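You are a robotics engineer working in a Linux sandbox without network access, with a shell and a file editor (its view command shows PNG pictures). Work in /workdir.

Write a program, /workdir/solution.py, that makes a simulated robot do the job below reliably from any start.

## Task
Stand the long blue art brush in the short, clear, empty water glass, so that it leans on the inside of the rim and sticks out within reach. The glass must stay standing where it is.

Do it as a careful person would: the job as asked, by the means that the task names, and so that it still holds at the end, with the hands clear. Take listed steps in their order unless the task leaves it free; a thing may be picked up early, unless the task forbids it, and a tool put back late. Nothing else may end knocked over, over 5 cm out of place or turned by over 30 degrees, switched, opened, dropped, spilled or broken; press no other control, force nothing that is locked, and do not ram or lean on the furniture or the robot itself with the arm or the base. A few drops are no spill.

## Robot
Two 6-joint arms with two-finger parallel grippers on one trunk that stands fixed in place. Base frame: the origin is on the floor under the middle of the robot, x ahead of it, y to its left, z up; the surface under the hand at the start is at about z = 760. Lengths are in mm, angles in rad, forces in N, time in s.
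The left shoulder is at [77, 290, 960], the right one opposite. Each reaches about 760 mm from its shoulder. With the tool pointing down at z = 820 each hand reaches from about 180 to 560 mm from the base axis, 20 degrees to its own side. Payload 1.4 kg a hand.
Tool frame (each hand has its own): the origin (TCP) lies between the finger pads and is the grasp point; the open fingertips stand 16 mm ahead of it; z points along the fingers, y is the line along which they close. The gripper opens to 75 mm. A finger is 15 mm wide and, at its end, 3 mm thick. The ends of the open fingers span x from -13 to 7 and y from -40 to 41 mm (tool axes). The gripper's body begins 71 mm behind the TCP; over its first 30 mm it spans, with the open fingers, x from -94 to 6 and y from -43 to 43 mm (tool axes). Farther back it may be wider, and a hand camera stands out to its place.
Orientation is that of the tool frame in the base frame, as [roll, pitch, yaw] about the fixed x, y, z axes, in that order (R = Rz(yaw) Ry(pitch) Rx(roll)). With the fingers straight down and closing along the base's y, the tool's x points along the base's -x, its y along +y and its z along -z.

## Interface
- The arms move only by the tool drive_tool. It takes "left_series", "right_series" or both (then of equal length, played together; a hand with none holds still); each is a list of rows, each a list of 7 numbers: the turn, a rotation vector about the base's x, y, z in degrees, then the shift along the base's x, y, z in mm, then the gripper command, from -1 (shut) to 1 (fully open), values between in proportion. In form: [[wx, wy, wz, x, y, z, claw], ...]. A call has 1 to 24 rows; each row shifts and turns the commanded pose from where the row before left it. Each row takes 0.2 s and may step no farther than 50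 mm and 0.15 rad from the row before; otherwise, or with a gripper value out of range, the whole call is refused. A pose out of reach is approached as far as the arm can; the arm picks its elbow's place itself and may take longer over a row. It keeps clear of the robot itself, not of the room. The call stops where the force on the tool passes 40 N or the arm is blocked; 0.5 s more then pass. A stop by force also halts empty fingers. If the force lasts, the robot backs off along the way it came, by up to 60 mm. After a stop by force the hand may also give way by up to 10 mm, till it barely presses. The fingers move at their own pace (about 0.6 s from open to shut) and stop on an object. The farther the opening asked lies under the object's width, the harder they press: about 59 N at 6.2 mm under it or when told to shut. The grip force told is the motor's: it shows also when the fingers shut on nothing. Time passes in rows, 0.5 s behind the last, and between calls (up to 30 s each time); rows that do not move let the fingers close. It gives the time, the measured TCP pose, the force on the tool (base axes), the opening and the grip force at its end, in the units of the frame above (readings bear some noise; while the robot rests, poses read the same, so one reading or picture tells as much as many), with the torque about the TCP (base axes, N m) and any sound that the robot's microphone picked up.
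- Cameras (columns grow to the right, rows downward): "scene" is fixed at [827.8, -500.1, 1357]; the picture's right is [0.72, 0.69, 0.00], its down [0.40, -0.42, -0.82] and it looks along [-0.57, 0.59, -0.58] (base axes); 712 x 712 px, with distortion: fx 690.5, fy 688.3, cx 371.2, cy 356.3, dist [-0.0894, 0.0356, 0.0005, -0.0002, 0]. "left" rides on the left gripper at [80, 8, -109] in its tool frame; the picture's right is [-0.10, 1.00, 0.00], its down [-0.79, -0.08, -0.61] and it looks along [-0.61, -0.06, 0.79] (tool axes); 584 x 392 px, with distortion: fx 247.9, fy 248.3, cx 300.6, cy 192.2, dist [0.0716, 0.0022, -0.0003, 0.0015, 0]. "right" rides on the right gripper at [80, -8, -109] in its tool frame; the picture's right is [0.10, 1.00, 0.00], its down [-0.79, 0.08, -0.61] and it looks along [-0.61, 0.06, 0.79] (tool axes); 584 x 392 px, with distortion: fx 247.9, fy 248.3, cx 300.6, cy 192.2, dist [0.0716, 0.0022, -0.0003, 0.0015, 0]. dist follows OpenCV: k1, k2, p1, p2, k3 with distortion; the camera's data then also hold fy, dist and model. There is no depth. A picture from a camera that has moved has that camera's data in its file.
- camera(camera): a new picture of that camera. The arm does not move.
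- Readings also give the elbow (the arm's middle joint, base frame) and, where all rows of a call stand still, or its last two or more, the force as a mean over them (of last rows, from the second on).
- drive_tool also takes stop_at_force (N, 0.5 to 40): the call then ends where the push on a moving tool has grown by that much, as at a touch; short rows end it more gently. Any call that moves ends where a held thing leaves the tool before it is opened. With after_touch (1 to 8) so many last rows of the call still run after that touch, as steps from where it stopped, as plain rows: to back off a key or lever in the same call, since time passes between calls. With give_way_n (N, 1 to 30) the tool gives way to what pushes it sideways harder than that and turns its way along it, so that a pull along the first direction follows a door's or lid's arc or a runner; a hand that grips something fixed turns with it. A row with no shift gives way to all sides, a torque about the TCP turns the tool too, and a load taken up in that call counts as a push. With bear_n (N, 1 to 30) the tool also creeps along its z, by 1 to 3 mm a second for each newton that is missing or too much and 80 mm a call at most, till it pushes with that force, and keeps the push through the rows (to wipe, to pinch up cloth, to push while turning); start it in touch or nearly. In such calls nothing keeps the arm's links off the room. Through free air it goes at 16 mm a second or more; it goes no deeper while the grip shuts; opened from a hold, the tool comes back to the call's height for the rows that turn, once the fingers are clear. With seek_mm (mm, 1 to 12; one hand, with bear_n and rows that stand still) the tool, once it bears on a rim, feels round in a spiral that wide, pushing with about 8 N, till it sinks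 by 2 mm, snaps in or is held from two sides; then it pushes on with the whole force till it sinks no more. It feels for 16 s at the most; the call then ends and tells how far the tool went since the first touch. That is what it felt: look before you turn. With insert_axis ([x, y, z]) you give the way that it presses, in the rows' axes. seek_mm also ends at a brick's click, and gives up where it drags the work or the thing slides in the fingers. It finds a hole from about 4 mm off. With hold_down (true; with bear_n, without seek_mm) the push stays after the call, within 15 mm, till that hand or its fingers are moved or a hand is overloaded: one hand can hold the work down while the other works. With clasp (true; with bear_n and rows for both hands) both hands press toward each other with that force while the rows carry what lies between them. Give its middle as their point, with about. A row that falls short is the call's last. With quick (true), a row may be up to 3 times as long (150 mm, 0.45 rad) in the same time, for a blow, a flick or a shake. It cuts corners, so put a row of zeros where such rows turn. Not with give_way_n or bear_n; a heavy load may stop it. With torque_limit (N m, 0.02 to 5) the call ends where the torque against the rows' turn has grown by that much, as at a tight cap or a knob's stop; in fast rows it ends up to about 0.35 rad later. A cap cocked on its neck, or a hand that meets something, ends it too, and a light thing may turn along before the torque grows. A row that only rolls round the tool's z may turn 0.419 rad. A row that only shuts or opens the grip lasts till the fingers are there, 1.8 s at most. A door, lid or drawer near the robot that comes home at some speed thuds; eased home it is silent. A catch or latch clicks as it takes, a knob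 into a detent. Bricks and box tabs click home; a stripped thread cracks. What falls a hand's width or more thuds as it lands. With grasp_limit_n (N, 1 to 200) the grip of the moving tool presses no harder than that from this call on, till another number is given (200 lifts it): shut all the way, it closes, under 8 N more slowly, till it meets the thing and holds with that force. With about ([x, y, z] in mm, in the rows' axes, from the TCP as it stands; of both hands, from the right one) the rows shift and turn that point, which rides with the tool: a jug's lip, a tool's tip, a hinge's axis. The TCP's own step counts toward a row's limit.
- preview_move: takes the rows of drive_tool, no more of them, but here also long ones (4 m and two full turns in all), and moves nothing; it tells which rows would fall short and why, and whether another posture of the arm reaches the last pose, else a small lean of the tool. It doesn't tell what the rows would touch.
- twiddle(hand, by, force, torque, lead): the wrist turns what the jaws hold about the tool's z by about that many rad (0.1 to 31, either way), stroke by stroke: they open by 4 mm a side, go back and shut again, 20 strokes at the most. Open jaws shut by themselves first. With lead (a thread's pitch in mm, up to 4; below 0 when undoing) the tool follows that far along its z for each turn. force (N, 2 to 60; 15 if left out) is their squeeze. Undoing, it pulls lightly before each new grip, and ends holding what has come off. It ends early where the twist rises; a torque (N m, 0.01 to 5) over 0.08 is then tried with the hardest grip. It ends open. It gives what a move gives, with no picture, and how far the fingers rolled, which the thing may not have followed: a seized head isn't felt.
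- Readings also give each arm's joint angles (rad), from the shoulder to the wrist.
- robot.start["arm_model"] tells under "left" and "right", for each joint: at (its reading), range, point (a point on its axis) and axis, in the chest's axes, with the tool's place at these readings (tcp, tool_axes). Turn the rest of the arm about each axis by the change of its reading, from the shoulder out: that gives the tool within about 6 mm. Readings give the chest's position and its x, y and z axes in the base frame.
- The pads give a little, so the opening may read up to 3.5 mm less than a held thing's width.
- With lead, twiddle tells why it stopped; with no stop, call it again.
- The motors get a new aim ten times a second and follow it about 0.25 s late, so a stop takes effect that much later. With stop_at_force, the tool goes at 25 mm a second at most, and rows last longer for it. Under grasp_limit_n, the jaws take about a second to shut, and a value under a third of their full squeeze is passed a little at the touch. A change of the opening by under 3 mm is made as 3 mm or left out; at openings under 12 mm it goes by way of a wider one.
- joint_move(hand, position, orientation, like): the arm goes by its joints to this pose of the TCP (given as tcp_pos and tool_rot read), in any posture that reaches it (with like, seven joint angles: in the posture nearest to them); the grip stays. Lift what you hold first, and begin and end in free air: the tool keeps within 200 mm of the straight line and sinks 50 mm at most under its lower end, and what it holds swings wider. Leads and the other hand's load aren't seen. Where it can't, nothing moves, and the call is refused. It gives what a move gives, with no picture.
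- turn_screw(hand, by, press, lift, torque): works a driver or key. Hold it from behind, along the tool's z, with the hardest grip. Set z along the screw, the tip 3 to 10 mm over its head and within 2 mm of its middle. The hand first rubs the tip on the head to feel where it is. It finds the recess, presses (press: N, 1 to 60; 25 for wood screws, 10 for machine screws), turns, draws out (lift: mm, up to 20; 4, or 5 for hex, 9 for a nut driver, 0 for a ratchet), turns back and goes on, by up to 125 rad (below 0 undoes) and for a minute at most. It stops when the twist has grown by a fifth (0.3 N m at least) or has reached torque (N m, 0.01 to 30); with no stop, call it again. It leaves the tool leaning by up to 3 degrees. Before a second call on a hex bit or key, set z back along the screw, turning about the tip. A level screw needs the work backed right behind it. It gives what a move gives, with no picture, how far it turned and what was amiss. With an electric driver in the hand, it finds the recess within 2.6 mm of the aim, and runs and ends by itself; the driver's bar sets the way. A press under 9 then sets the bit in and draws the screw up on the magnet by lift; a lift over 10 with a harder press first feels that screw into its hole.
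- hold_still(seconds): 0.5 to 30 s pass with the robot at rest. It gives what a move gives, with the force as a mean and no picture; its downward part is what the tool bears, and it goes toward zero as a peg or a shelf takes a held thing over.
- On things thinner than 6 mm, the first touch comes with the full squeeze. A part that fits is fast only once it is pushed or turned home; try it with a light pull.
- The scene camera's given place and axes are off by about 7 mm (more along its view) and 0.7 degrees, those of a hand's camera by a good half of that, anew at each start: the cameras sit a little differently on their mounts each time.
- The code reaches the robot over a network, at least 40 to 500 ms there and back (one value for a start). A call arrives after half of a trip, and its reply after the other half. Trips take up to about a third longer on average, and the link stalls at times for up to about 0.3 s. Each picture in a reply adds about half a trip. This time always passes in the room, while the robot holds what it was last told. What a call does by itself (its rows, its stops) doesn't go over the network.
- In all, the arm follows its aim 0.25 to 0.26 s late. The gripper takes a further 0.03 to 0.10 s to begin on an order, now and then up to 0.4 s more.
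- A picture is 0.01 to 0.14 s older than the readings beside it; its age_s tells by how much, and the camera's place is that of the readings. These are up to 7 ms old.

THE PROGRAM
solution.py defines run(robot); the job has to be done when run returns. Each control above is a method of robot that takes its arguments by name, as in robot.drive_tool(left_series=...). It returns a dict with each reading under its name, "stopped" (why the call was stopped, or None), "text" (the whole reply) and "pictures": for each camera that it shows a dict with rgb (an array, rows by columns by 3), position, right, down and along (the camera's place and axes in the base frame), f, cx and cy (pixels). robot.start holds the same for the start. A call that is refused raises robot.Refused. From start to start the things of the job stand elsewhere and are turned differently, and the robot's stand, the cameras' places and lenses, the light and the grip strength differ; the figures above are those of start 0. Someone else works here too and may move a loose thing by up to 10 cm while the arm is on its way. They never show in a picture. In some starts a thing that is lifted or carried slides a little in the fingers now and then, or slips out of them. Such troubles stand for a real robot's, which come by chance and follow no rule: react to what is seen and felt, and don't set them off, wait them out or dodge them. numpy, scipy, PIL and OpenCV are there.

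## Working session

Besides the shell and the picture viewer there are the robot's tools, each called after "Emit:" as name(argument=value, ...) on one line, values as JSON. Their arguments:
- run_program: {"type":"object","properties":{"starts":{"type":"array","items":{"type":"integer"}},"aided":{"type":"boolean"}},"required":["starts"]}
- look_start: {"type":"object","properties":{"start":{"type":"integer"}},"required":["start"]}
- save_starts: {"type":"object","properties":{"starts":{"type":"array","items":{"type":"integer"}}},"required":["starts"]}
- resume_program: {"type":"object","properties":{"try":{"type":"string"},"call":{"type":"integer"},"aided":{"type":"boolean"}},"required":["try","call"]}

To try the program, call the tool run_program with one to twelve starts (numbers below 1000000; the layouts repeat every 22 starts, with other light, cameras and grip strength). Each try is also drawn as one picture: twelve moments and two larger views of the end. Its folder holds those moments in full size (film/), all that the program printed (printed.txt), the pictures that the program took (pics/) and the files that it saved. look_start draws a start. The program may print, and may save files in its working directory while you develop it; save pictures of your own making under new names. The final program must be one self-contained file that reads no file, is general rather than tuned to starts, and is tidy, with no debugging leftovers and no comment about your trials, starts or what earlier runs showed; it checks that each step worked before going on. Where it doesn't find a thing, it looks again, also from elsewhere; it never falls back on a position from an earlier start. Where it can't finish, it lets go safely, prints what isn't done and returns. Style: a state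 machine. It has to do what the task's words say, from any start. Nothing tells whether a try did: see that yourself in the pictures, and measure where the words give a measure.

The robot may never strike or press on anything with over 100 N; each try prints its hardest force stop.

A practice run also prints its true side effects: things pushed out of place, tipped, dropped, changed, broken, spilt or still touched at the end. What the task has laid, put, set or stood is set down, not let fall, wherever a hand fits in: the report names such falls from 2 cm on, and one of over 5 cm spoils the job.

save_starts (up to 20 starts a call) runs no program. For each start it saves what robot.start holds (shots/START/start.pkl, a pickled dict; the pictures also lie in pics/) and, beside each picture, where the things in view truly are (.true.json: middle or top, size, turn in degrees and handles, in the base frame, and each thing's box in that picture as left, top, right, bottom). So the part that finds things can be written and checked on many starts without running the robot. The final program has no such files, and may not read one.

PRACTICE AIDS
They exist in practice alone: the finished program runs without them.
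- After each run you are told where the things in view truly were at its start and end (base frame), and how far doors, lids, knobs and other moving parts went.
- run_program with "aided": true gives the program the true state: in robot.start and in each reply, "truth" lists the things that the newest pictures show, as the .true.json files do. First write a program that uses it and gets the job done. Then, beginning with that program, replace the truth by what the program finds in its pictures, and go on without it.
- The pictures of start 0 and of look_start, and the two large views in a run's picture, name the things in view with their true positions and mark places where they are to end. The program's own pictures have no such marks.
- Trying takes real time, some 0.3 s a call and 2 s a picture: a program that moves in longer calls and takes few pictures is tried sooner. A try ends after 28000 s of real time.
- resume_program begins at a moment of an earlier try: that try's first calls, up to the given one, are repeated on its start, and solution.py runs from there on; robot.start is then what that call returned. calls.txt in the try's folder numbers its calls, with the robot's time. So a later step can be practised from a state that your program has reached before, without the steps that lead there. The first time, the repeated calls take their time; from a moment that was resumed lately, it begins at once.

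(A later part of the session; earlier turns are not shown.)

```bash
cd /workdir && cat dev/build.sh && wc -l src/*.py && cat src/a_head.py src/b_vision.py
```

```text
#!/bin/bash
cd /workdir
cat src/a_head.py src/b_vision.py src/c_arm.py src/d_plan.py src/e_rig.py src/f_job.py > solution.py
[ "$1" = dbg ] && cat src/z_debug.py >> solution.py
python3 -c "import ast;ast.parse(open('solution.py').read())"; wc -l solution.py
   87 src/a_head.py
  335 src/b_vision.py
  160 src/c_arm.py
  260 src/d_plan.py
  108 src/e_rig.py
  508 src/f_job.py
   66 src/z_debug.py
 1524 total
"""Stand the blue art brush in the water glass, leaning on the inside of the rim.

One hand pinches the brush off the table and sets it into the glass. The other
hand lends its camera, so that two views measure the brush against the rim.
Lengths are in mm and angles in rad, in the base frame unless a name says otherwise.
"""
from collections import Counter, namedtuple
from contextlib import suppress
from functools import lru_cache
from itertools import chain, combinations, product

import cv2
import numpy as np
from scipy.optimize import least_squares
from scipy.spatial.transform import Rotation, Slerp

UP = np.array([0.0, 0.0, 1.0])
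TABLE_Z = 760.0
WORK_AREA = ((170.0, 800.0), (-400.0, 420.0))

BRUSH_LENGTH = 225.0
HANDLE_LENGTH = 166.0
HANDLE_ENDS = (0.0, HANDLE_LENGTH)
FERRULE_LENGTH = 31.0
BRUSH_RADIUS = 4.5
LYING_Z = TABLE_Z + BRUSH_RADIUS

RIM_Z = TABLE_Z + 110.0
RIM_RADIUS = 34.7
GLASS_RADIUS = 36.0
GLASS_FLOOR_Z = TABLE_Z + 9.0
GLASS_FLOOR_RADIUS = 28.0

Pose = namedtuple("Pose", "p R")
Brush = namedtuple("Brush", "butt axis")
Brush.__doc__ = "The free end of the handle, and the direction from there to the bristles."


# ---------------------------------------------------------------- geometry

def norm(v):
    return np.linalg.norm(v, axis=-1)


def unit(v):
    return v / np.maximum(norm(v), 1e-9)[..., None]


def turn(rotvec):
    return Rotation.from_rotvec(rotvec).as_matrix()


def rotvec_between(R0, R1):
    return Rotation.from_matrix(R1 @ np.swapaxes(R0, -1, -2)).as_rotvec()


def angle_between(a, b):
    return np.arccos(np.clip(np.sum(unit(a) * unit(b), -1), -1.0, 1.0))


def heading(azimuth):
    return np.stack([np.cos(azimuth), np.sin(azimuth), np.zeros_like(azimuth)], -1)


def grid(*axes):
    return np.array(list(product(*axes)), float).T


def along(brush, s):
    """The points of the brush that lie s from the free end of its handle."""
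    return brush.butt + np.multiply.outer(s, brush.axis)


def ring(centre, count=48, radius=RIM_RADIUS):
    return centre[..., None, :] + radius * heading(np.arange(count) * 2 * np.pi / count)


def sight_gap(eye, points, spheres):
    """How far the sight lines from eye to points (..., n, 3) clear the spheres (..., m, 4)."""
    line = points - eye[..., None, :]
    centres = spheres[..., :3] - eye[..., None, :]
    length = norm(line)[..., None]
    ahead = (line / length) @ np.swapaxes(centres, -1, -2)
    nearest = np.clip(ahead, 0.0, length)
    square = np.sum(centres ** 2, -1)[..., None, :] - 2 * ahead * nearest + nearest ** 2
    return (np.sqrt(np.maximum(square, 0.0)) - spheres[..., None, :, 3]).min(-1)


# ------------------------------------------------------------------ vision

BrushSighting = namedtuple("BrushSighting", "normal span ends marks strength")
BrushSighting.__doc__ = """The plane through the camera that holds the brush, the stretch of the handle that
shows, the rays to the ends of that stretch, which of them are the handle's own ends, and the blue seen (pixels)."""
RimSighting = namedtuple("RimSighting", "eye normals ring cover")
RimSighting.__doc__ = """The camera's place, the outward normals of planes through it that touch the rim,
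the rim's points as this camera would have them, and the share of the rim that was seen."""
Sighting = namedtuple("Sighting", "view handle rim")
Doubt = namedtuple("Doubt", "place direction glass")


class View:
    """One picture with its camera and the robot parts (as spheres) that may hide things in it."""

    RIDGE_DIRECTIONS = 8

    def __init__(self, picture, robot_spheres, wrist=None):
        self.origin = np.array(picture["position"], float)
        self.axes = np.stack([picture["right"], picture["down"], picture["along"]], 1).astype(float)
        self.focal = np.array([picture["f"], picture.get("fy", picture["f"])], float)
        self.middle = np.array([picture["cx"], picture["cy"]], float)
        self.dist = np.array(picture.get("dist", np.zeros(5)), float)
        self.spheres = robot_spheres
        self.on_hand = wrist is not None
        self.pivot = wrist if self.on_hand else self.origin
        rgb = np.asarray(picture["rgb"], np.float32)
        self.size = np.array(rgb.shape[1::-1])
        self.grey = np.log(cv2.GaussianBlur(rgb.mean(2), (0, 0), 0.6) + 25.0)
        tone = np.log(cv2.GaussianBlur(rgb, (0, 0), 0.6) + 14.0)
        white = (self.grey > np.percentile(self.grey, 70)) & (np.ptp(tone, axis=2) < 0.3)
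        if white.sum() > 500:
            tone -= np.median(tone[white], 0)
        red, green, blue = np.moveaxis(tone, 2, 0)
        self.blue = np.maximum(np.minimum(blue - red, 1.7 * (blue - green)) - 0.06, 0.0)
        self.brown = red - blue
        self._ridges = None

    def project(self, points):
        local = (points - self.origin) @ self.axes
        depth = np.maximum(local[..., 2], 1e-3)
        x, y = local[..., 0] / depth, local[..., 1] / depth
        r2 = x * x + y * y
        k1, k2, p1, p2, k3 = self.dist
        gain = 1 + r2 * (k1 + r2 * (k2 + r2 * k3))
        bent = np.stack([x * gain + 2 * p1 * x * y + p2 * (r2 + 2 * x * x),
                         y * gain + 2 * p2 * x * y + p1 * (r2 + 2 * y * y)], -1)
        return np.where(r2[..., None] < 3.0, bent * self.focal + self.middle, -1e3)

    def rays(self, pixels):
        matrix = np.array([[self.focal[0], 0, self.middle[0]], [0, self.focal[1], self.middle[1]], [0, 0, 1]])
        flat = cv2.undistortPoints(pixels.reshape(-1, 1, 2).astype(float), matrix, self.dist)[:, 0]
        return unit(np.c_[flat, np.ones(len(flat))] @ self.axes.T)

    def frames(self, points, border=2.0):
        pixels = self.project(points)
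        return np.all((pixels > border) & (pixels < self.size - 1 - border), -1)

    def shows(self, points, margin=0.0):
        return self.frames(points) & (sight_gap(self.origin, points, self.spheres) > margin)

    @staticmethod
    def sample(layer, pixels, border=cv2.BORDER_CONSTANT):
        return cv2.remap(layer, pixels.astype(np.float32), None, cv2.INTER_LINEAR, borderMode=border)

    def pixel_size(self, point):
        return norm(point - self.origin) / self.focal[0]

    @property
    def ridges(self):
        """For each direction across a line, how much each pixel looks like a thin dark line (0 to 1)."""
        if self._ridges is None:
            pixels = np.stack(np.meshgrid(*map(np.arange, self.size)), -1)
            layers = []
            for across in heading(np.arange(self.RIDGE_DIRECTIONS) * np.pi / self.RIDGE_DIRECTIONS)[:, :2]:
                flanks = [self.sample(self.grey, pixels + side * across, cv2.BORDER_REPLICATE) for side in (-2.5, 2.5)]
                lengthwise = across[::-1] * (1.5, -1.5)
                depth = np.minimum(*flanks) - self.grey
                depth = np.minimum.reduce([self.sample(depth, pixels + k * lengthwise) for k in (-1, 0, 1)])
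                layers.append(cv2.dilate(np.clip((depth - 0.02) / 0.08, 0, 1), np.ones((3, 3), np.uint8)))
            self._ridges = np.stack(layers)
        return self._ridges


def ring_normals(pixels):
    tangent = np.roll(pixels, -1, -2) - np.roll(pixels, 1, -2)
    return unit(tangent[..., ::-1] * (1.0, -1.0))


def score_rings(view, rings):
    """The share of each ring (n, points, 3) that runs along a thin dark line."""
    pixels = view.project(rings)
    across = ring_normals(pixels)
    layer = np.rint(np.arctan2(across[..., 1], across[..., 0]) * view.RIDGE_DIRECTIONS / np.pi).astype(int)
    inside = np.all((pixels >= 0) & (pixels <= view.size - 1), -1)
    column, row = np.moveaxis(np.rint(pixels * inside[..., None]).astype(int), -1, 0)
    return (view.ridges[layer % view.RIDGE_DIRECTIONS, row, column] * inside).mean(-1)


def trace_rim(view, guess):
    """Follow the dark line near the ring guess (points, 3); None unless it is a clean ellipse."""
    pixels = view.project(guess)
    across = ring_normals(pixels)
    phase = np.arange(len(guess)) * 2 * np.pi / len(guess)
    basis = np.stack([np.ones_like(phase), np.cos(phase), np.sin(phase), np.cos(2 * phase), np.sin(2 * phase)], 1)
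    step, flank = 0.25, 10
    offset = np.zeros(len(guess))
    for reach in (4.0, 2.0, 1.25):
        steps = np.arange(-reach - flank * step, reach + flank * step + 0.01, step)
        spots = pixels[:, None] + (offset[:, None] + steps)[..., None] * across[:, None]
        profile = view.sample(view.grey, spots, cv2.BORDER_REPLICATE)
        left, centre, right = profile[:, :-2 * flank], profile[:, flank:-flank], profile[:, 2 * flank:]
        peak = ((left + right) / 2 - centre).argmax(1)
        clear = (np.minimum(left, right) - centre)[np.arange(len(peak)), peak] > 0.05
        found = offset + steps[flank:-flank][peak]
        for spread in (2.0, 1.0, 0.6, 0.6):
            weight = clear / (1 + ((found - offset) / spread) ** 2) ** 2
            offset = basis @ np.linalg.solve(basis.T @ (basis * weight[:, None]) + 0.05 * np.eye(5),
                                             basis.T @ (weight * found))
    good = clear & (np.abs(found - offset) < 0.7)
    if good.mean() < 0.4:
        return None
    spots, curve = pixels + found[:, None] * across, pixels + offset[:, None] * across
    tangents = ring_normals(curve)[:, ::-1] * (1.0, -1.0)
    normals = unit(np.cross(view.rays(spots - tangents), view.rays(spots + tangents)))
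    normals *= np.sign(normals @ (view.origin - guess.mean(0)))[:, None]
    traced = view.origin + view.rays(curve) * norm(guess - view.origin)[:, None]
    return RimSighting(view.origin, normals[good], traced, good.mean())


def best_rim(view, rings, tries=4):
    """Trace the best few of these rings that lie apart, and keep the most complete."""
    scores = np.concatenate([score_rings(view, part[:, ::2]) for part in np.array_split(rings, 1 + len(rings) // 8000)])
    centres = rings[:, ::len(rings[0]) // 2].mean(1)
    traced = []
    for _ in range(tries):
        best = scores.argmax()
        if scores[best] < 0.3:
            break
        traced.append(trace_rim(view, rings[best]))
        scores[norm(centres - centres[best]) < 8.0] = 0.0
    return max(filter(None, traced), key=lambda rim: rim.cover, default=None)


def see_rim(view, glass):
    """The rim near where it is expected, allowing for the camera's own error."""
    sight = unit(glass - view.origin)
    side = unit(np.cross(sight, UP))
    swing = np.arange(-1.0, 1.001, 0.05) * 0.17 if view.on_hand else np.arange(-1.0, 1.001, 0.1) * 0.03
    a, b, scale = grid(swing, swing, (0.92, 0.96, 1.0, 1.04, 1.08) if view.on_hand else (1.0,))
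    turns = turn(a[:, None] * side + b[:, None] * np.cross(sight, side))
    rings = ring(view.origin + scale[:, None] * (glass - view.origin), 64) - view.origin
    return best_rim(view, rings @ np.swapaxes(turns, 1, 2) + view.origin)


def search_rim(view):
    """The rim anywhere in the work area; more of it has to show than where it is expected."""
    levels, farthest, least = ((-30.0, -15.0, 0.0, 15.0, 30.0), 480.0, 0.62) if view.on_hand else ((0.0,), np.inf, 0.48)
    centres = grid(np.arange(*WORK_AREA[0], 3.0), np.arange(*WORK_AREA[1], 3.0), RIM_Z + np.array(levels)).T
    centres = centres[view.frames(centres, 10.0) & (norm(centres - view.origin) < farthest)]
    rim = best_rim(view, ring(centres, 64).astype(np.float32), 8) if len(centres) else None
    return rim if rim and rim.cover > least else None


def rim_centre(rim):
    """Where this sighting alone puts the middle of the rim."""
    return np.r_[rim.ring.mean(0)[:2], RIM_Z]


def rim_shift(before, after):
    """How far the glass went between two sightings from the same place."""
    rays = np.array([before.ring.mean(0), after.ring.mean(0)]) - before.eye
    return np.diff(rays / rays[:, 2:], axis=0)[0] * (RIM_Z - before.eye[2])


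def see_brush(view, guess, band, slack):
    """The blue handle within band of the guess; the blue's ends count as the handle's within slack of them."""
    side = unit(np.cross(guess.axis, along(guess, HANDLE_LENGTH / 2) - view.origin))
    s = np.arange(-60.0, HANDLE_LENGTH + 60.0)
    t = np.arange(-band - 15.0, band + 15.01, 0.5)
    strip = view.sample(view.blue, view.project(along(guess, s)[:, None] + t[:, None] * side))
    strip = cv2.morphologyEx(strip, cv2.MORPH_TOPHAT, np.ones((1, 41), np.uint8))

    share = s / HANDLE_LENGTH
    starts, ends = grid(*[np.arange(-band, band + 0.1, 1.5)] * 2)
    lines = starts[:, None] + np.outer(ends - starts, share)
    columns = np.clip(np.rint((lines - t[0]) * 2).astype(int), 0, len(t) - 1)
    smooth = cv2.blur(np.minimum(strip, 0.5), (9, 1))
    line = lines[smooth[np.arange(len(s)), columns].sum(1).argmax()]

    for _ in range(3):
        apart = np.abs(t - line[:, None])
        core = np.where(apart < 2.5, strip, 0.0).max(1)
        level = np.median(np.sort(core)[-40:])
        if level < 0.2:
            return None
        weight = np.where(apart < 8.0, np.minimum(strip, 0.6 * level), 0.0) ** 2
        middle = weight @ t / (weight.sum(1) + 1e-9)
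        rows = core > 0.3 * level
        trust = rows / (1 + (middle - line) ** 2)
        line = np.polyval(np.polyfit(s, middle, 1, w=trust), s)
    rows &= np.abs(middle - line) < 2.0

    edges = np.flatnonzero(np.diff(np.r_[0, cv2.medianBlur(rows.astype(np.uint8)[:, None], 5)[:, 0], 0]))
    runs = [(first, last - 1) for first, last in edges.reshape(-1, 2) if last - first >= 10]
    seen = sum(last - first + 1 for first, last in runs)
    if seen < 35:
        return None
    first, last = runs[0][0], runs[-1][1]
    last -= np.argmax(core[last::-1] > 0.5 * np.median(core[max(first, last - 12):last + 1]))
    points = along(guess, s) + line[:, None] * side
    normal = unit(np.cross(points[first] - view.origin, points[last] - view.origin))

    marks = set()
    for row, place in zip((first, last), HANDLE_ENDS):
        around = points[np.clip([row - 5, row, row + 5], 0, len(s) - 1)]
        if abs(s[row] - place) < slack and view.shows(around, 1.0 if view.on_hand else 6.0).all():
            marks.add(place)
    ends = points[[first, last]]
    strength = norm(np.subtract(*view.project(ends))) * seen / (last - first + 1)
    return BrushSighting(normal, np.clip(s[[first, last]], *HANDLE_ENDS), unit(ends - view.origin), marks, strength)


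def search_brush(view):
    """The brush lying anywhere in the work area, as (brush, sighting), or None."""
    cell = 1.5
    xs, ys = (np.arange(low - 110.0, high + 110.0, cell) for low, high in WORK_AREA)
    plane = np.stack([*np.meshgrid(xs, ys), np.full((len(ys), len(xs)), LYING_Z)], -1)
    blue = view.sample(view.blue, view.project(plane))
    thin = cv2.morphologyEx(blue, cv2.MORPH_TOPHAT, cv2.getStructuringElement(cv2.MORPH_ELLIPSE, (15, 15)))
    mask = cv2.morphologyEx((thin > 0.16).astype(np.uint8), cv2.MORPH_CLOSE, np.ones((3, 3), np.uint8))
    count, labels, stats, _ = cv2.connectedComponentsWithStats(mask)
    best, best_score = None, 0.0
    for label in range(1, count):
        if not 100 < stats[label, cv2.CC_STAT_AREA] < 1600:
            continue
        blob = plane[labels == label]
        centre = blob.mean(0)
        _, spread, directions = np.linalg.svd(blob - centre, full_matrices=False)
        if spread[0] < 7 * spread[1]:
            continue
        for axis in (directions[0], -directions[0]):
            s = (blob - centre) @ axis
            length = np.ptp(s)
            if not 85.0 < length < 1.25 * HANDLE_LENGTH:
                continue
            for butt in (s.min(), s.max() - HANDLE_LENGTH):
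                brush = Brush(centre + butt * axis, axis)
                score = likeness(view, brush) * min(length, HANDLE_LENGTH) / HANDLE_LENGTH
                if score > max(best_score, 0.35):
                    sighting = see_brush(view, brush, 8.0, 35.0)
                    if sighting and sighting.marks:
                        best, best_score = (brush, sighting), score
    return best


def likeness(view, brush):
    """How well a lying brush fits the picture: a blue handle that thickens toward brown bristles (0 to 1)."""
    s = np.arange(0.0, BRUSH_LENGTH, 2.0)
    points = along(brush, s)
    pixels = view.project(points[:, None] + np.arange(-12.0, 12.1)[:, None] * np.cross(brush.axis, UP))
    blue, brown = view.sample(view.blue, pixels), view.sample(view.brown, pixels)
    shown = view.shows(points)
    handle = shown & (s < HANDLE_LENGTH)
    if handle.sum() < 35:
        return 0.0
    filled = np.mean(blue[handle, 9:16].max(1) > 0.12)
    taper = np.corrcoef(np.minimum(s[handle], 130.0), blue[handle].sum(1) + 1e-6 * s[handle])[0, 1]
    bristles = shown & (np.abs(s - HANDLE_LENGTH - FERRULE_LENGTH - 12.0) < 9.0)
    tuft = np.clip(np.mean(brown[bristles, 9:16].max(1)) / 0.45, 0, 1) if bristles.any() else 0.5
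    return filled * (0.6 * max(taper, 0.0) + 0.4 * tuft)


class Fit:
    """Brush, glass and each camera's own error, fitted together to the sightings.

    The guesses count for as much as doubt says. The brush is a lying one
    unless anchor tells at which point along it the guess is surest.
    """

    def __init__(self, sightings, brush, glass, doubt, anchor=None):
        self.sightings, self.guess, self.glass_guess, self.doubt = sightings, brush, glass, doubt
        self.lying = anchor is None
        self.anchor = BRUSH_LENGTH / 2 if self.lying else anchor
        solved = least_squares(self.errors, np.zeros(8 + 6 * len(sightings)), method="lm")
        self.brush, self.glass, self.corrections = self.unpack(solved.x)
        self.cost, self.misfit = solved.cost, np.abs(solved.fun).max()

    def unpack(self, x):
        axis = unit(self.guess.axis + x[3:6])
        brush = Brush(along(self.guess, self.anchor) + x[:3] - self.anchor * axis, axis)
        corrections = [(turn(part[:3]), part[3:]) for part in x[8:].reshape(-1, 6)]
        return brush, self.glass_guess + np.r_[x[6:8], 0.0], corrections

    def errors(self, x):
        brush, glass, corrections = self.unpack(x)
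        errors = [x[:3] / self.doubt.place, x[3:6] / self.doubt.direction, x[6:8] / self.doubt.glass]
        if self.lying:
            errors.append([(along(brush, self.anchor)[2] - LYING_Z) / 2.0, brush.axis[2] / 0.015])
        for (view, handle, rim), (R, shift), part in zip(self.sightings, corrections, x[8:].reshape(-1, 6)):
            errors += [part[:3] / (0.05 if view.on_hand else 0.009), part[3:] / 6.0]
            eye = view.pivot + R @ (view.origin - view.pivot) + shift
            if handle:
                normal = R @ handle.normal
                stretch = along(brush, handle.span)
                errors.append((stretch - eye) @ normal / (0.3 + 0.4 * view.pixel_size(stretch)))
                for place, ray, outward in zip(HANDLE_ENDS, handle.ends, (1.0, -1.0)):
                    end = along(brush, place)
                    unseen = outward * (end - eye) @ np.cross(R @ ray, normal) / (0.7 + view.pixel_size(end))
                    errors.append([min(unseen, 0.4 * unseen if place in handle.marks else 0.0)])
            if rim:
                normals = rim.normals @ R.T
                errors.append((normals @ (glass - eye) + RIM_RADIUS * norm(normals[:, :2])) / view.pixel_size(glass))
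        return np.concatenate(errors)

    def brush_as_read(self, index):
        """The brush in the frame in which the hand of this view reads its pose."""
        (R, shift), pivot = self.corrections[index], self.sightings[index].view.pivot
        return Brush(pivot + R.T @ (self.brush.butt - pivot - shift), R.T @ self.brush.axis)


def agreeing_fit(sightings, *guesses):
    """The fit that takes as many of the blue's ends for the handle's as agree; None if the lines themselves don't."""
    marks = [(index, end) for index, each in enumerate(sightings) for end in each.handle.marks]

    def fit_with(kept):
        return Fit([each._replace(handle=each.handle._replace(marks={end for at, end in kept if at == index}))
                    for index, each in enumerate(sightings)], *guesses)

    for count in range(len(marks), -1, -1):
        fit = min(map(fit_with, combinations(marks, count)), key=lambda each: each.cost)
        if fit.misfit < 4.0:
            return fit
    return None
```

```bash
cd /workdir && cat src/c_arm.py src/d_plan.py
```

```text
# --------------------------------------------------------------------- arm

FULL_OPENING = 75.0
POST_FRONT = 50.0
PLATE_FRONT, PLATE_TOP = 195.0, 900.0


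@lru_cache
def hand_spheres(opening):
    """Spheres (x, y, z, radius) in the tool frame that cover the fingers, the gripper and the camera."""
    fingers = []
    for z, radius, back in ((12, 4, -7), (4, 4.5, -14), (-6, 6, -22), (-18, 8, -34), (-32, 10.5, -50), (-48, 13, -82)):
        for x in np.linspace(6 - radius, back, 2 + int((6 - radius - back) / (1.5 * radius))):
            fingers += [(x, side * (opening / 2 + radius - 0.5), z, radius) for side in (-1, 1)]
    body = [(x, y, -82, 22) for x in (-14, -44, -76) for y in (-34, 0, 34)]
    wrist = [(-44, 0, -110, 34), (-44, 0, -140, 34), (-44, 0, -170, 36)]
    camera = [(15, 0, -124, 10), (35, 0, -122, 10), (55, 0, -121, 10), (88, 0, -119, 22)]
    return np.array(fingers + body + wrist + camera, float)


HAND_SPHERES = len(hand_spheres(0.0))
FINGER_SPHERES = HAND_SPHERES - 16
GRIPPER_SPHERES = FINGER_SPHERES + 9


class Arm:
    """Kinematics of one arm: a turret, three parallel joints, then wrist yaw and roll."""

    TURRET_TO_SHOULDER = 20.0
    UPPER_ARM = 264.0
    FOREARM = np.hypot(245.0, 60.0)
    FOREARM_KINK = np.arctan2(60.0, 245.0)
    WRIST_LINK = 74.0
    WRIST_IN_TOOL = np.array([-44.0, 0.0, -166.3])

    def __init__(self, side, start):
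        model = start["arm_model"][side]
        self.side = side
        self.sign = 1.0 if side == "left" else -1.0
        self.turret = np.array(start["chest position"]) + (*model["point"][0][:2], 0.0)
        self.low, self.high = np.delete(np.array(model["range"]), 2, 0).T

    def joints(self, pose):
        """The joint angles for poses (..., ), and by how much the arm could still stretch there."""
        wrist = pose.p + pose.R @ self.WRIST_IN_TOOL - self.turret
        x, z = pose.R[..., 0], pose.R[..., 2]
        azimuth = np.arctan2(wrist[..., 1], wrist[..., 0])
        outward, sideways = heading(azimuth), heading(azimuth + np.pi / 2)
        pitch = np.pi / 2 - np.arctan2(np.sum(z * outward, -1), -z[..., 2])
        yaw = np.arcsin(np.clip(np.sum(z * sideways, -1), -1.0, 1.0))
        under = -outward * np.sin(pitch)[..., None] - UP * np.cos(pitch)[..., None]
        roll = np.arctan2(np.sum(x * np.cross(z, under), -1), np.sum(x * under, -1))
        out = norm(wrist[..., :2]) - self.TURRET_TO_SHOULDER - self.WRIST_LINK * np.cos(pitch)
        rise = wrist[..., 2] + self.WRIST_LINK * np.sin(pitch)
        a, b, c = self.UPPER_ARM, self.FOREARM, np.hypot(out, rise)
        shoulder = np.pi / 2 - np.arctan2(rise, out) - np.arccos(np.clip((a * a + c * c - b * b) / (2 * a * c), -1, 1))
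        elbow = np.pi + self.FOREARM_KINK - np.arccos(np.clip((a * a + b * b - c * c) / (2 * a * b), -1, 1))
        q = [-self.sign * azimuth, shoulder, elbow, pitch - shoulder - elbow + np.pi / 2,
             np.pi / 2 + self.sign * yaw, -self.sign * roll]
        return np.stack(q, -1), a + b - c

    def links(self, q):
        """Shoulder, elbow, wrist pitch and wrist yaw points, the wrist yaw axis and the tool's pose."""
        azimuth = -self.sign * q[..., 0]
        outward, sideways = heading(azimuth), heading(azimuth + np.pi / 2)

        def sloping(dip):
            return outward * np.cos(dip)[..., None] - UP * np.sin(dip)[..., None]

        forearm_dip = q[..., 1] + q[..., 2] - np.pi / 2
        pitch = forearm_dip + q[..., 3]
        shoulder = self.turret + self.TURRET_TO_SHOULDER * outward
        elbow = shoulder + self.UPPER_ARM * sloping(q[..., 1] - np.pi / 2)
        knuckle = elbow + self.FOREARM * sloping(forearm_dip - self.FOREARM_KINK)
        wrist = knuckle + self.WRIST_LINK * sloping(pitch)
        yaw, roll = (self.sign * (q[..., 4] - np.pi / 2))[..., None], (-self.sign * q[..., 5])[..., None]
        z = sloping(pitch) * np.cos(yaw) + sideways * np.sin(yaw)
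        under = sloping(pitch + np.pi / 2)
        x = under * np.cos(roll) + np.cross(z, under) * np.sin(roll)
        R = np.stack([x, np.cross(z, x), z], -1)
        return shoulder, elbow, knuckle, wrist, -under, Pose(wrist - R @ self.WRIST_IN_TOOL, R)

    def pose(self, q):
        return self.links(q)[-1]

    def slack(self, pose):
        """Room left to the nearest limit, in rad; 100 mm of stretch count as 1 rad."""
        q, stretch = self.joints(pose)
        return np.minimum(np.minimum(q - self.low, self.high - q).min(-1), stretch / 100.0)

    def spheres(self, pose, opening):
        """Spheres that cover the hand, then the arm, at these poses."""
        shoulder, elbow, knuckle, wrist, yaw_axis, _ = self.links(self.joints(pose)[0])
        parts = [(wrist + 45 * yaw_axis, 36), (wrist + 75 * yaw_axis, 36), (knuckle + 35 * yaw_axis, 36)]
        parts += [(knuckle + share * (elbow - knuckle), 44) for share in np.linspace(0, 1, 6)]
        parts += [(elbow + share * (shoulder - elbow), 44) for share in (0.25, 0.5, 0.75, 1.0)]
        links = np.stack([np.insert(centre, 3, radius, -1) for centre, radius in parts], -2)
        return np.concatenate([carried(pose, hand_spheres(opening)), links], -2)


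def glass_gap(spheres, glass):
    """How far the spheres (..., n, 4) stay from the glass, taken as a solid cylinder."""
    beside = norm(spheres[..., :2] - glass[:2]) - GLASS_RADIUS
    above = spheres[..., 2] - RIM_Z
    outside = np.hypot(np.maximum(beside, 0), np.maximum(above, 0)) + np.minimum(np.maximum(beside, above), 0)
    return (outside - spheres[..., 3]).min(-1)


def table_gap(spheres):
    return (spheres[..., 2] - spheres[..., 3]).min(-1) - TABLE_Z


def trunk_gap(spheres):
    """How far the spheres stay from the plate that bears the arms, and ahead of the post on it."""
    x, _, z, radius = np.moveaxis(spheres, -1, 0)
    return (np.minimum(np.maximum(x - PLATE_FRONT, z - PLATE_TOP), x - POST_FRONT) - radius).min(-1)


def spheres_gap(spheres, others):
    a, b = spheres[..., :3], others[:, :3]
    square = np.sum(a * a, -1)[..., None] - 2 * a @ b.T + np.sum(b * b, -1)
    return (np.sqrt(np.maximum(square, 0.0)) - spheres[..., None, 3] - others[:, 3]).min((-1, -2))


def carried(pose, spheres):
    """Spheres given in the tool frame, at these poses."""
    centres = pose.p[..., None, :] + spheres[:, :3] @ np.swapaxes(pose.R, -1, -2)
    return np.concatenate([centres, np.broadcast_to(spheres[:, 3:], (*centres.shape[:-1], 1))], -1)


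def brush_spheres(brush, count=12, radius=BRUSH_RADIUS):
    return np.c_[along(brush, np.linspace(0.0, BRUSH_LENGTH, count)), np.full(count, radius)]


def standing_zone(glass):
    """Spheres that cover a brush standing in the glass, to whichever side it leans."""
    return np.c_[ring(glass + 70.0 * UP, 6, 50.0), np.full(6, 50.0)]


def shifted(pose, shift):
    return Pose(pose.p + shift, pose.R)


def pick(poses, index):
    return Pose(poses.p[index], poses.R[index])


def to_tool(pose, brush):
    return Brush((brush.butt - pose.p) @ pose.R, brush.axis @ pose.R)


def to_base(pose, held):
    return Brush(pose.p + pose.R @ held.butt, pose.R @ held.axis)


def shortfall(value, wanted):
    """0 where the value is as wanted or more, rising to 1 where it is 0."""
    return np.maximum(1 - value / wanted, 0.0) ** 2



# ---------------------------------------------------------------- planning

PINCH_OPENING = 34.0
RELEASE_OPENING = 60.0
FINGERTIPS = np.array([0.0, 0.0, 11.5])
HOVER_HEIGHT = 60.0
GLASS_DEPTH = RIM_Z - GLASS_FLOOR_Z
APPROACH_DEPTH = -62.0
LEAN = np.radians(13.0)
SWINGS = np.radians((0.0, 18.0, 36.0, 54.0, 72.0, 90.0))

Grasp = namedtuple("Grasp", "bristles_down reach camera_down pitch roll")
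Grasp.__doc__ = """Which end goes into the glass, how far from that end the fingers pinch, whether the hand's
camera is on the side of that end, and how the hand tilts along the brush (pitch) and about it (roll)."""


def lower_end(brush, grasp):
    """The end that goes into the glass, and the direction from there up the brush."""
    if grasp.bristles_down:
        return brush.butt + BRUSH_LENGTH * brush.axis, -brush.axis
    return brush.butt, brush.axis


def pinch_place(grasp):
    """How far from the free end of the handle the fingers pinch."""
    return BRUSH_LENGTH - grasp.reach if grasp.bristles_down else grasp.reach


def grasp_pose(brush, grasp):
    """The tool's pose for this grasp; its roll may be an array."""
    tip, up = lower_end(brush, grasp)
    x = unit((-up if grasp.camera_down else up) * (1, 1, 0))
    rolled = turn(np.multiply.outer(grasp.roll, x)) @ np.stack([x, np.cross(-UP, x), -UP], 1)
    return Pose(tip + grasp.reach * up - rolled @ FINGERTIPS, rolled @ turn((0.0, -grasp.pitch, 0.0)))


def hover_pose(arm, pose, height=HOVER_HEIGHT):
    """Above the pose, drawn in toward the shoulder as far as the arm's length calls for."""
    inward = unit((arm.turret - pose.p) * (1, 1, 0))
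    raised = shifted(pose, height * UP)
    return shifted(raised, inward * np.clip(14.0 - arm.joints(raised)[1], 0.0, 20.0)[..., None])


def swung(held, grasp, angle):
    """The held brush after its lower end has swung that far about the pinch, away from the hand."""
    axis = turn((0.0, -angle if grasp.camera_down else angle, 0.0)) @ held.axis
    return Brush(along(held, pinch_place(grasp)) - pinch_place(grasp) * axis, axis)


def seated(held, grasp):
    """The held brush, moved to pass through the fingertips."""
    return Brush(FINGERTIPS - pinch_place(grasp) * held.axis, held.axis)


def swing_spheres(held, grasp):
    """Spheres in the tool frame over all the places that the brush takes if its weight swings it in the fingers."""
    return np.concatenate([brush_spheres(swung(held, grasp, angle), 5, 8.0) for angle in SWINGS])


def tip_offset(up, depth):
    """From the glass's axis to the tip, so that the part of the brush in the glass has most room all round."""
    slope = up * (1, 1, 0) / up[..., 2:]
    return -slope * np.clip(depth, 0.0, GLASS_DEPTH) * 0.47


def insertion_pose(R, held, grasp, glass, depth):
    """The tool's pose, turned as R, with the held brush's tip that far below the rim."""
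    tip, up = lower_end(held, grasp)
    return Pose(glass + tip_offset(R @ up, depth) - depth * UP - R @ tip, R)


def standing_turns(held, grasp, step):
    """Orientations of the tool that stand the held brush up, and how much each is disliked.

    A lean toward one finger is liked: the opening finger then lowers the brush
    onto the rim. A slant between the fingers is not, since the brush may swing out of it.
    """
    up = lower_end(held, grasp)[1]
    side = unit(np.array([0.0, 1.0, 0.0]) - up * up[1])
    azimuth, lean, slant = grid(np.arange(0, 2 * np.pi, step), np.radians((-19, -13, -7, 0, 7, 13, 19)),
                                np.radians((-12, -6, 0, 6, 12)))
    level = heading(azimuth)
    ahead = np.cross(UP, level)
    frames = np.stack([np.broadcast_to(UP, level.shape), level, ahead], 2)
    R = turn(lean[:, None] * ahead + slant[:, None] * level) @ frames @ np.stack([up, side, np.cross(up, side)])
    return R, 0.5 * ((np.abs(lean) - LEAN) / 0.15) ** 2 + 0.5 * (slant / 0.11) ** 2


def sight_points(R, held, grasp, glass):
    """The poses over the glass and in it, each with the points of brush and rim that the cameras need to see."""
    tip, up = lower_end(held, grasp)
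    stretch = tip + np.outer((60.0, 80.0, 100.0) if grasp.bristles_down else (0.0, 40.0, 80.0), up)
    sights = []
    for depth in (APPROACH_DEPTH / 2, GLASS_DEPTH):
        pose = insertion_pose(R, held, grasp, glass, depth)
        points = pose.p[..., None, :] + stretch @ np.swapaxes(R, -1, -2)
        sights.append((pose, np.concatenate([points, np.broadcast_to(ring(glass, 6), (*R.shape[:-2], 6, 3))], -2)))
    return sights


def insertion_costs(arm, R, held, grasp, glass, eyes):
    """The cost of inserting with each of these orientations; infinite where that can't be done."""
    approach, final = (insertion_pose(R, held, grasp, glass, depth) for depth in (APPROACH_DEPTH, GLASS_DEPTH))
    slack = np.minimum.reduce([arm.slack(pose) for pose in (approach, final, shifted(final, -30.0 * R[..., 2]))])
    costs = np.full(len(R), np.inf)
    able = np.flatnonzero(slack > 0.05)
    spheres = arm.spheres(pick(final, able), RELEASE_OPENING)
    room, height, behind = glass_gap(spheres, glass), table_gap(spheres), trunk_gap(spheres[:, :HAND_SPHERES])
    cost = 4 * shortfall(slack[able], 0.3) + 8 * shortfall(room, 32.0) + 4 * shortfall(height, 85.0)
    cost += 2 * shortfall(behind, 80.0)
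    for pose, points in sight_points(R[able], held, grasp, glass):
        for eye in eyes:
            cost += 1.5 * np.mean(sight_gap(eye, points, arm.spheres(pose, 9.0)) < 10.0, -1)
    costs[able] = np.where((room > 10.0) & (height > 32.0) & (behind > 20.0), cost, np.inf)
    return costs


def plan_insertion(arm, held, grasp, glass, eyes, near=None):
    """The best orientation to insert with, and its cost; near is an orientation to keep close to."""
    R, dislike = standing_turns(held, grasp, np.radians(10.0 if near is None else 5.0))
    if near is not None:
        dislike += 3 * norm(rotvec_between(near, R))
    costs = insertion_costs(arm, R, held, grasp, glass, eyes) + dislike
    return R[costs.argmin()], costs.min()


def route(arm, start, goal, glass, obstacles, load=np.zeros((1, 4))):
    """Poses from start to goal, bowed in the joints so as to keep clear of everything; None if that fails.

    obstacles are spheres in the room, load are spheres in the tool frame.
    While the glass is unknown (None), the path keeps above the height of its rim.
    """
    wanted = np.array([90.0, 30.0, 100.0, 70.0, 60.0, 45.0])
    needed = np.array([35.0, 0.0, 45.0, 20.0, 15.0, 6.0])
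    weights = np.array([1.0, 0.3, 1.0, 1.0, 0.5, 1.0]) / 40.0
    first, last = arm.joints(start)[0], arm.joints(goal)[0]
    share, waves = np.linspace(0.0, 1.0, 33)[:, None], np.arange(1, 5)

    def joints(bows):
        return first + share * (last - first) + np.sin(np.pi * share * waves) @ bows.reshape(-1, 6)

    def gaps(bows):
        q = joints(bows)
        path = arm.pose(q)
        own, cargo = arm.spheres(path, PINCH_OPENING), carried(path, load)
        both = np.concatenate([cargo, own], 1)
        return np.stack([table_gap(own), table_gap(cargo),
                         table_gap(both) + TABLE_Z - RIM_Z if glass is None else glass_gap(both, glass),
                         spheres_gap(both, obstacles), trunk_gap(both[:, :len(load) + HAND_SPHERES]),
                         300.0 * np.minimum(q - arm.low, arm.high - q).min(1)], 1)

    def errors(bows):
        return np.r_[(np.maximum(wanted - gaps(bows), 0.0) * weights).ravel(), 4.0 * bows * np.repeat(waves, 6)]

    for shoulder_lift in (0.0, 0.3, 0.6):
        bows = np.zeros(6 * len(waves))
        bows[1] = -shoulder_lift
        bows += least_squares(lambda change: errors(bows + change), 0.0 * bows, ftol=0.005, max_nfev=20).x
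        found = gaps(bows)
        if np.all(found.min(0) > np.minimum(found[[0, -1]].min(0), needed) - 4.0):
            return arm.pose(joints(bows))
    return None


def grasp_options(arm, brush, glass):
    """For each way to pinch, the roll that costs least, as (cost, grasp)."""
    rolls = np.radians(np.arange(-28.0, 28.1, 2.0))
    for bristles_down, camera_down, reach, pitch in product(
            (False, True), (False, True), (146.0, 156.0, 166.0, 184.0), np.radians((-15, 0, 10, 20, 30, 40))):
        grasp = Grasp(bristles_down, reach, camera_down, pitch, rolls)
        pose = grasp_pose(brush, grasp)
        hover = hover_pose(arm, pose)
        slack = np.minimum(arm.slack(pose), arm.slack(hover))
        if slack.max() < 0.06:
            continue
        spheres = arm.spheres(pose, PINCH_OPENING)
        room = np.minimum(glass_gap(spheres, glass), glass_gap(arm.spheres(hover, PINCH_OPENING), glass))
        height = np.minimum(table_gap(spheres[:, FINGER_SPHERES:]), trunk_gap(spheres[:, :HAND_SPHERES]))
        cost = (4 * shortfall(slack, 0.22) + 8 * shortfall(room, 60.0) + 3 * shortfall(height, 45.0)
                + (rolls / 0.2) ** 2 + ((pitch - 0.15) / 0.45) ** 2 + ((reach - 156.0) / 20.0) ** 2 + 2.5 * bristles_down)
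        cost[(slack < 0.06) | (room < 18.0) | (height < 15.0)] = np.inf
        if np.isfinite(cost.min()):
            yield cost.min(), grasp._replace(roll=rolls[cost.argmin()])


def plan_job(arms, brush, glass, eye, tried):
    """The arm, grasp and orientation at the glass that serve the pick and the insertion best, or None.

    tried counts how often each arm has already used each way to pinch.
    """
    options = sorted(((cost + 0.7 * tried[arm, grasp[:4]], arm, grasp) for arm in arms
                      for cost, grasp in grasp_options(arm, brush, glass)), key=lambda option: option[0])
    plans, best = [], np.inf
    for cost, arm, grasp in options:
        if cost > best + 0.5:
            break
        R, insertion_cost = plan_insertion(arm, to_tool(grasp_pose(brush, grasp), brush), grasp, glass, [eye])
        if np.isfinite(insertion_cost):
            plans.append((cost + insertion_cost, arm, grasp, R))
            best = min(best, cost + insertion_cost)
    for _, arm, grasp, R in sorted(plans, key=lambda plan: plan[0])[:8]:
        pose = grasp_pose(brush, grasp)
        held = to_tool(pose, brush)
        other_shoulder = np.r_[arm.turret * (1, -1, 1), 60.0][None]
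        if route(arm, hover_pose(arm, pose), insertion_pose(R, held, grasp, glass, APPROACH_DEPTH), glass,
                 other_shoulder, swing_spheres(held, grasp)):
            return arm, grasp, R
    return None


def backdrop_darkness(scene, eyes, glass):
    """How dark the table is (0 to 1) where it lies behind the rim for each of these eyes, going by the scene view."""
    lines = ring(glass, 12) - eyes[:, None]
    behind = eyes[:, None] + lines * (TABLE_Z - eyes[:, None, 2:]) / lines[..., 2:]
    darkness = np.percentile(scene.grey, 85) - scene.sample(scene.grey, scene.project(behind))
    return np.where(scene.shows(behind), np.clip(darkness - 0.3, 0.0, 1.0), 0.3).mean(-1)


def plan_lookouts(arm, mount, glass, obstacles, sights, scene):
    """Poses from which this arm's camera sees the insertion past its own fingers, best first.

    mount is the camera's pose in the tool frame, obstacles are spheres to keep
    clear of, and sights are pairs of spheres and the points to be seen past them.
    """
    azimuth, elevation, distance, aside = grid(
        np.radians(np.arange(0.0, 360.0, 12.0)), np.radians((28, 38, 48, 58)), (240.0, 280.0, 330.0, 390.0, 460.0),
        np.radians((-34.0, -26.0, 26.0, 34.0)))
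    back = heading(azimuth) * np.cos(elevation)[:, None] + UP * np.sin(elevation)[:, None]
    eye = glass + distance[:, None] * back
    level = heading(azimuth - np.pi / 2)
    in_camera = unit(np.stack([np.tan(aside), np.full_like(aside, -0.3), np.ones_like(aside)], 1))
    right = unit(np.cross((0.0, 1.0, 0.0), in_camera))
    R = (np.stack([-back, level, np.cross(-back, level)], 2)
         @ np.stack([in_camera, right, np.cross(in_camera, right)], 1) @ mount.R.T)
    poses = Pose(eye - R @ mount.p, R)
    slack = arm.slack(poses)
    able = np.flatnonzero(slack > 0.1)
    if not able.size:
        return []
    poses, eye = pick(poses, able), eye[able]
    spheres = arm.spheres(poses, 0.0)
    room, behind = spheres_gap(spheres, obstacles), trunk_gap(spheres[:, :HAND_SPHERES])
    crossing = np.sin(angle_between((eye - glass) * (1, 1, 0), (scene.origin - glass) * (1, 1, 0)))
    cost = (2 * shortfall(slack[able], 0.3) + 6 * shortfall(room, 90.0) + 2 * shortfall(behind, 85.0)
            + 2 * (1 - crossing) ** 2 + distance[able] / 150.0 + ((elevation[able] - 0.66) / 0.3) ** 2
            + 2.5 * backdrop_darkness(scene, eye, glass))
    for hiding, points in sights:
        cost += 3 * np.mean(sight_gap(eye, points, hiding) < 10.0, -1)
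        cost += 3 * np.mean(sight_gap(scene.origin, points, spheres) < 25.0, -1)
    cost[(room < 35.0) | (table_gap(spheres) < 140.0) | (behind < 25.0)] = np.inf
    return [pick(poses, index) for index in np.argsort(cost) if np.isfinite(cost[index])]


def overlook_pose(arm, x, y):
    """Fingers down, high over the table on this arm's side, with the camera turned to the table's middle."""
    p = np.array([x, arm.sign * y, TABLE_Z + 250.0])
    behind = unit((p - (650.0, 0.0, 0.0)) * (1, 1, 0))
    return Pose(p, np.stack([behind, np.cross(-UP, behind), -UP], 1))
```

```bash
cd /workdir && cat src/e_rig.py src/z_debug.py
```

```text
# ------------------------------------------------------------------- robot

class Halted(Exception):
    """A move was stopped or refused, or ended far from its aim."""


class Rig:
    """The robot with its latest readings, and the pose and opening last asked of each hand."""

    def __init__(self, robot):
        self.robot = robot
        self.reading = dict(robot.start)
        self.arms = [Arm(side, robot.start) for side in ("left", "right")]
        self.aim = {arm: self.pose(arm) for arm in self.arms}
        self.opening = {arm: self.width(arm) for arm in self.arms}

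    def pose(self, arm):
        return Pose(np.array(self.reading[arm.side + "_tcp_pos"], float),
                    Rotation.from_euler("xyz", self.reading[arm.side + "_tool_rot"]).as_matrix())

    def width(self, arm):
        return float(self.reading[arm.side + "_gripper_width"])

    def spheres(self, arm):
        return arm.spheres(self.pose(arm), self.width(arm))

    def other(self, arm):
        return self.arms[1 - self.arms.index(arm)]

    def mount(self, arm):
        """The pose of the hand's camera in the tool frame."""
        start = self.robot.start
        picture = start["pictures"][arm.side]
        R = Rotation.from_euler("xyz", start[arm.side + "_tool_rot"]).as_matrix()
        axes = np.stack([picture["right"], picture["down"], picture["along"]], 1)
        return Pose((np.array(picture["position"]) - start[arm.side + "_tcp_pos"]) @ R, R.T @ axes)

    def look(self, arm=None):
        """A new view from this arm's camera, or else from the scene camera."""
        name = arm.side if arm else "scene"
        picture = self.robot.camera(camera=name)["pictures"][name]
        parts = [self.spheres(each) for each in self.arms]
        if arm is None:
            return View(picture, np.concatenate(parts))
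        parts[self.arms.index(arm)] = self.spheres(arm)[:GRIPPER_SPHERES]
        pose = self.pose(arm)
        return View(picture, np.concatenate(parts), pose.p + pose.R @ arm.WRIST_IN_TOOL)

    def drive(self, arm, rows):
        for first in range(0, len(rows), 24):
            try:
                reply = self.robot.drive_tool(**{arm.side + "_series": rows[first:first + 24]})
            except self.robot.Refused as refusal:
                self.aim[arm] = self.pose(arm)
                raise Halted(str(refusal)) from None
            self.reading.update(reply)
            if reply["stopped"]:
                self.aim[arm] = self.pose(arm)
                raise Halted(reply["stopped"])

    def follow(self, arm, path, pace=25.0, opening=None):
        """Go through the poses of the path at about pace mm a row, easing in and out."""
        if opening is not None:
            self.opening[arm] = opening
        p = np.vstack([self.aim[arm].p, path.p])
        R = np.concatenate([[self.aim[arm].R], path.R.reshape(-1, 3, 3)])
        effort = np.maximum(norm(np.diff(p, axis=0)), 280.0 * norm(rotvec_between(R[:-1], R[1:]))) / pace + 1e-6
        effort = np.r_[0.0, np.cumsum(effort)]
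        speed = np.r_[0.5, np.ones(int(effort[-1])), 0.5]
        marks = np.r_[0.0, np.cumsum(speed)] * effort[-1] / speed.sum()
        p = np.stack([np.interp(marks, effort, column) for column in p.T], 1)
        R = Slerp(effort, Rotation.from_matrix(R))(np.minimum(marks, effort[-1])).as_matrix()
        claw = np.full(len(speed), 2 * self.opening[arm] / FULL_OPENING - 1)
        self.aim[arm] = Pose(p[-1], R[-1])
        self.drive(arm, np.c_[np.degrees(rotvec_between(R[:-1], R[1:])), np.diff(p, axis=0), claw].tolist())
        if norm(self.pose(arm).p - p[-1]) > 45.0:
            self.aim[arm] = self.pose(arm)
            raise Halted("the hand fell short of its aim")

    def nudge(self, arm, target, pace=12.0):
        """Move the aim by what the read pose lacks to the target, which makes up for the joints' friction."""
        now, aim = self.pose(arm), self.aim[arm]
        lead = aim.p - now.p
        lead *= min(1.0, 16.0 / max(norm(lead), 1e-6))
        self.follow(arm, Pose(target.p + lead, target.R @ now.R.T @ aim.R), pace)

    def settle(self, arm, target, pace=12.0, tolerance=2.0):
        for _ in range(3):
            self.nudge(arm, target, pace)
            if norm(self.pose(arm).p - target.p) < tolerance:
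                break

    def trail(self, arm):
        """How far the hand stays above its aim, by friction or because something bears it."""
        return self.pose(arm).p[2] - self.aim[arm].p[2]

    def ease(self, arm, trail):
        """Stop pushing down: raise the aim till the hand stays no more than trail above it."""
        if self.trail(arm) > trail + 2.0:
            self.follow(arm, shifted(self.aim[arm], (self.trail(arm) - trail) * UP))

    def grip(self, arm, opening, rows=1):
        """Open or shut the fingers to this width, over so many rows, and let them get there."""
        widths = np.r_[np.linspace(self.width(arm), opening, rows + 1)[1:], opening, opening]
        self.opening[arm] = opening
        self.drive(arm, [[0.0] * 6 + [float(np.clip(2 * width / FULL_OPENING - 1, -1, 1))] for width in widths])



# ---- dev hook
import pickle as _pk
np.set_printoptions(precision=1,suppress=True,linewidth=200)
import builtins as _bi
_DF=open('debug.txt','w')
def print(*a,**k):
    _bi.print(*a,file=_DF,flush=True)
    if not str(a[0]).startswith('   '): _bi.print(*a)
_LOG=[];_TR={};_N=[0]
def _truth():
    b=_TR.get('art brush');g=_TR.get('brush water glass')
    return b,g
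class _Spy:
    def __init__(s,r): s._r=r;s.start=r.start;s.Refused=r.Refused;s._note(r.start)
    def _note(s,rep):
        for t in rep.get('truth') or []: _TR[t['name']]=t
    def __getattr__(s,n):
        f=getattr(s._r,n)
        def g(**k):
            rep=f(**k);s._note(rep);_N[0]+=1
            if n=='drive_tool':
                h='left' if 'left_series' in k else 'right'
                J=_JOB[0];arm=J.rig.arms[h=='right']
                print('   #%d %s rows %d t %.1f'%(_N[0],h,len(k[h+'_series']),rep['clock']),'p',np.array(rep[h+'_tcp_pos']),'lag',np.array(rep[h+'_tcp_pos'])-J.rig.aim[arm].p,'F',rep[h+'_wrist_force'],'w',rep[h+'_gripper_width'],rep['stopped'] or '',[l for l in rep['text'].split('\n') if 'sound' in l or 'short' in l] or '')
            return rep
        return g
_JOB=[None]
_View=View
class View(_View):
    def __init__(s,pic,sph,tcp=None):
        _View.__init__(s,pic,sph,tcp);s.n=_N[0]
        _LOG.append(('view',s.n,{k:v for k,v in pic.items() if k!='rgb'},sph,tcp,dict(_TR)))
_see_brush=see_brush
def see_brush(view,guess,*a,**k):
    r=_see_brush(view,guess,*a,**k)
    _LOG.append(('see_brush',view.n,tuple(guess),a,k))
    return r
_see_rim=see_rim
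def see_rim(view,glass):
    r=_see_rim(view,glass);_LOG.append(('see_rim',view.n,glass))
    if r is None or r.cover<.55: print('     rim #%d'%view.n,'hand' if view.on_hand else 'scene',r and ('%.2f'%r.cover,r.ring.mean(0)-glass))
    return r
_Fit=Fit
class Fit(_Fit):
    def __init__(s,*a,**k):
        _Fit.__init__(s,*a,**k)
        c=along(s.brush,112.5)
        print('     seen',[('#%d'%v.n,'hand' if v.on_hand else 'scene',h and ([int(x) for x in h.span],list(h.marks),int(h.strength)),r and round(float(r.cover),2)) for v,h,r in s.sightings])
        print('     FIT mis %.1f'%s.misfit,'mid',c,'d',c-along(s.guess,112.5),'dang %.1f'%np.degrees(angle_between(s.brush.axis,s.guess.axis)),'glass',s.glass[:2],'corr',[(np.degrees(Rotation.from_matrix(R).as_rotvec()),t) for R,t in s.corrections])
        b,g=_truth()
        if not s.lying:
            bd=_JOB[0].grasp;J=_JOB[0];P=J.rig.pose(J.arm)
            print('       depth/astray/tip/rim',np.array(fitting(s.brush,bd,s.glass)),'pinch in tool',along(to_tool(P,s.brush),pinch_place(bd)),'axis',100*to_tool(P,s.brush).axis,'lean %.1f az %.0f'%(np.degrees(np.arccos(abs(s.brush.axis[2]))),np.degrees(np.arctan2(s.brush.axis[1],s.brush.axis[0]))))
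        if b and g:
            print('       TRUE',b['centre'],b['yaw'],b['tilt'],b['size'],b['foot_top_z'],g['centre'][:2],'rel err',(c-s.glass*(1,1,0))-(np.array(b['centre'])-np.array(g['centre'])*(1,1,0)))
_plan_job=plan_job
def plan_job(*a,**k):
    r=_plan_job(*a,**k)
    if r: print('     PLAN',r[0].side,r[1]._replace(pitch=round(np.degrees(r[1].pitch)),roll=round(np.degrees(r[1].roll))))
    return r
def run(robot):
    J=Job(_Spy(robot));_JOB[0]=J
    try: J.run()
    finally: _pk.dump(_LOG,open('log.pkl','wb'))
```

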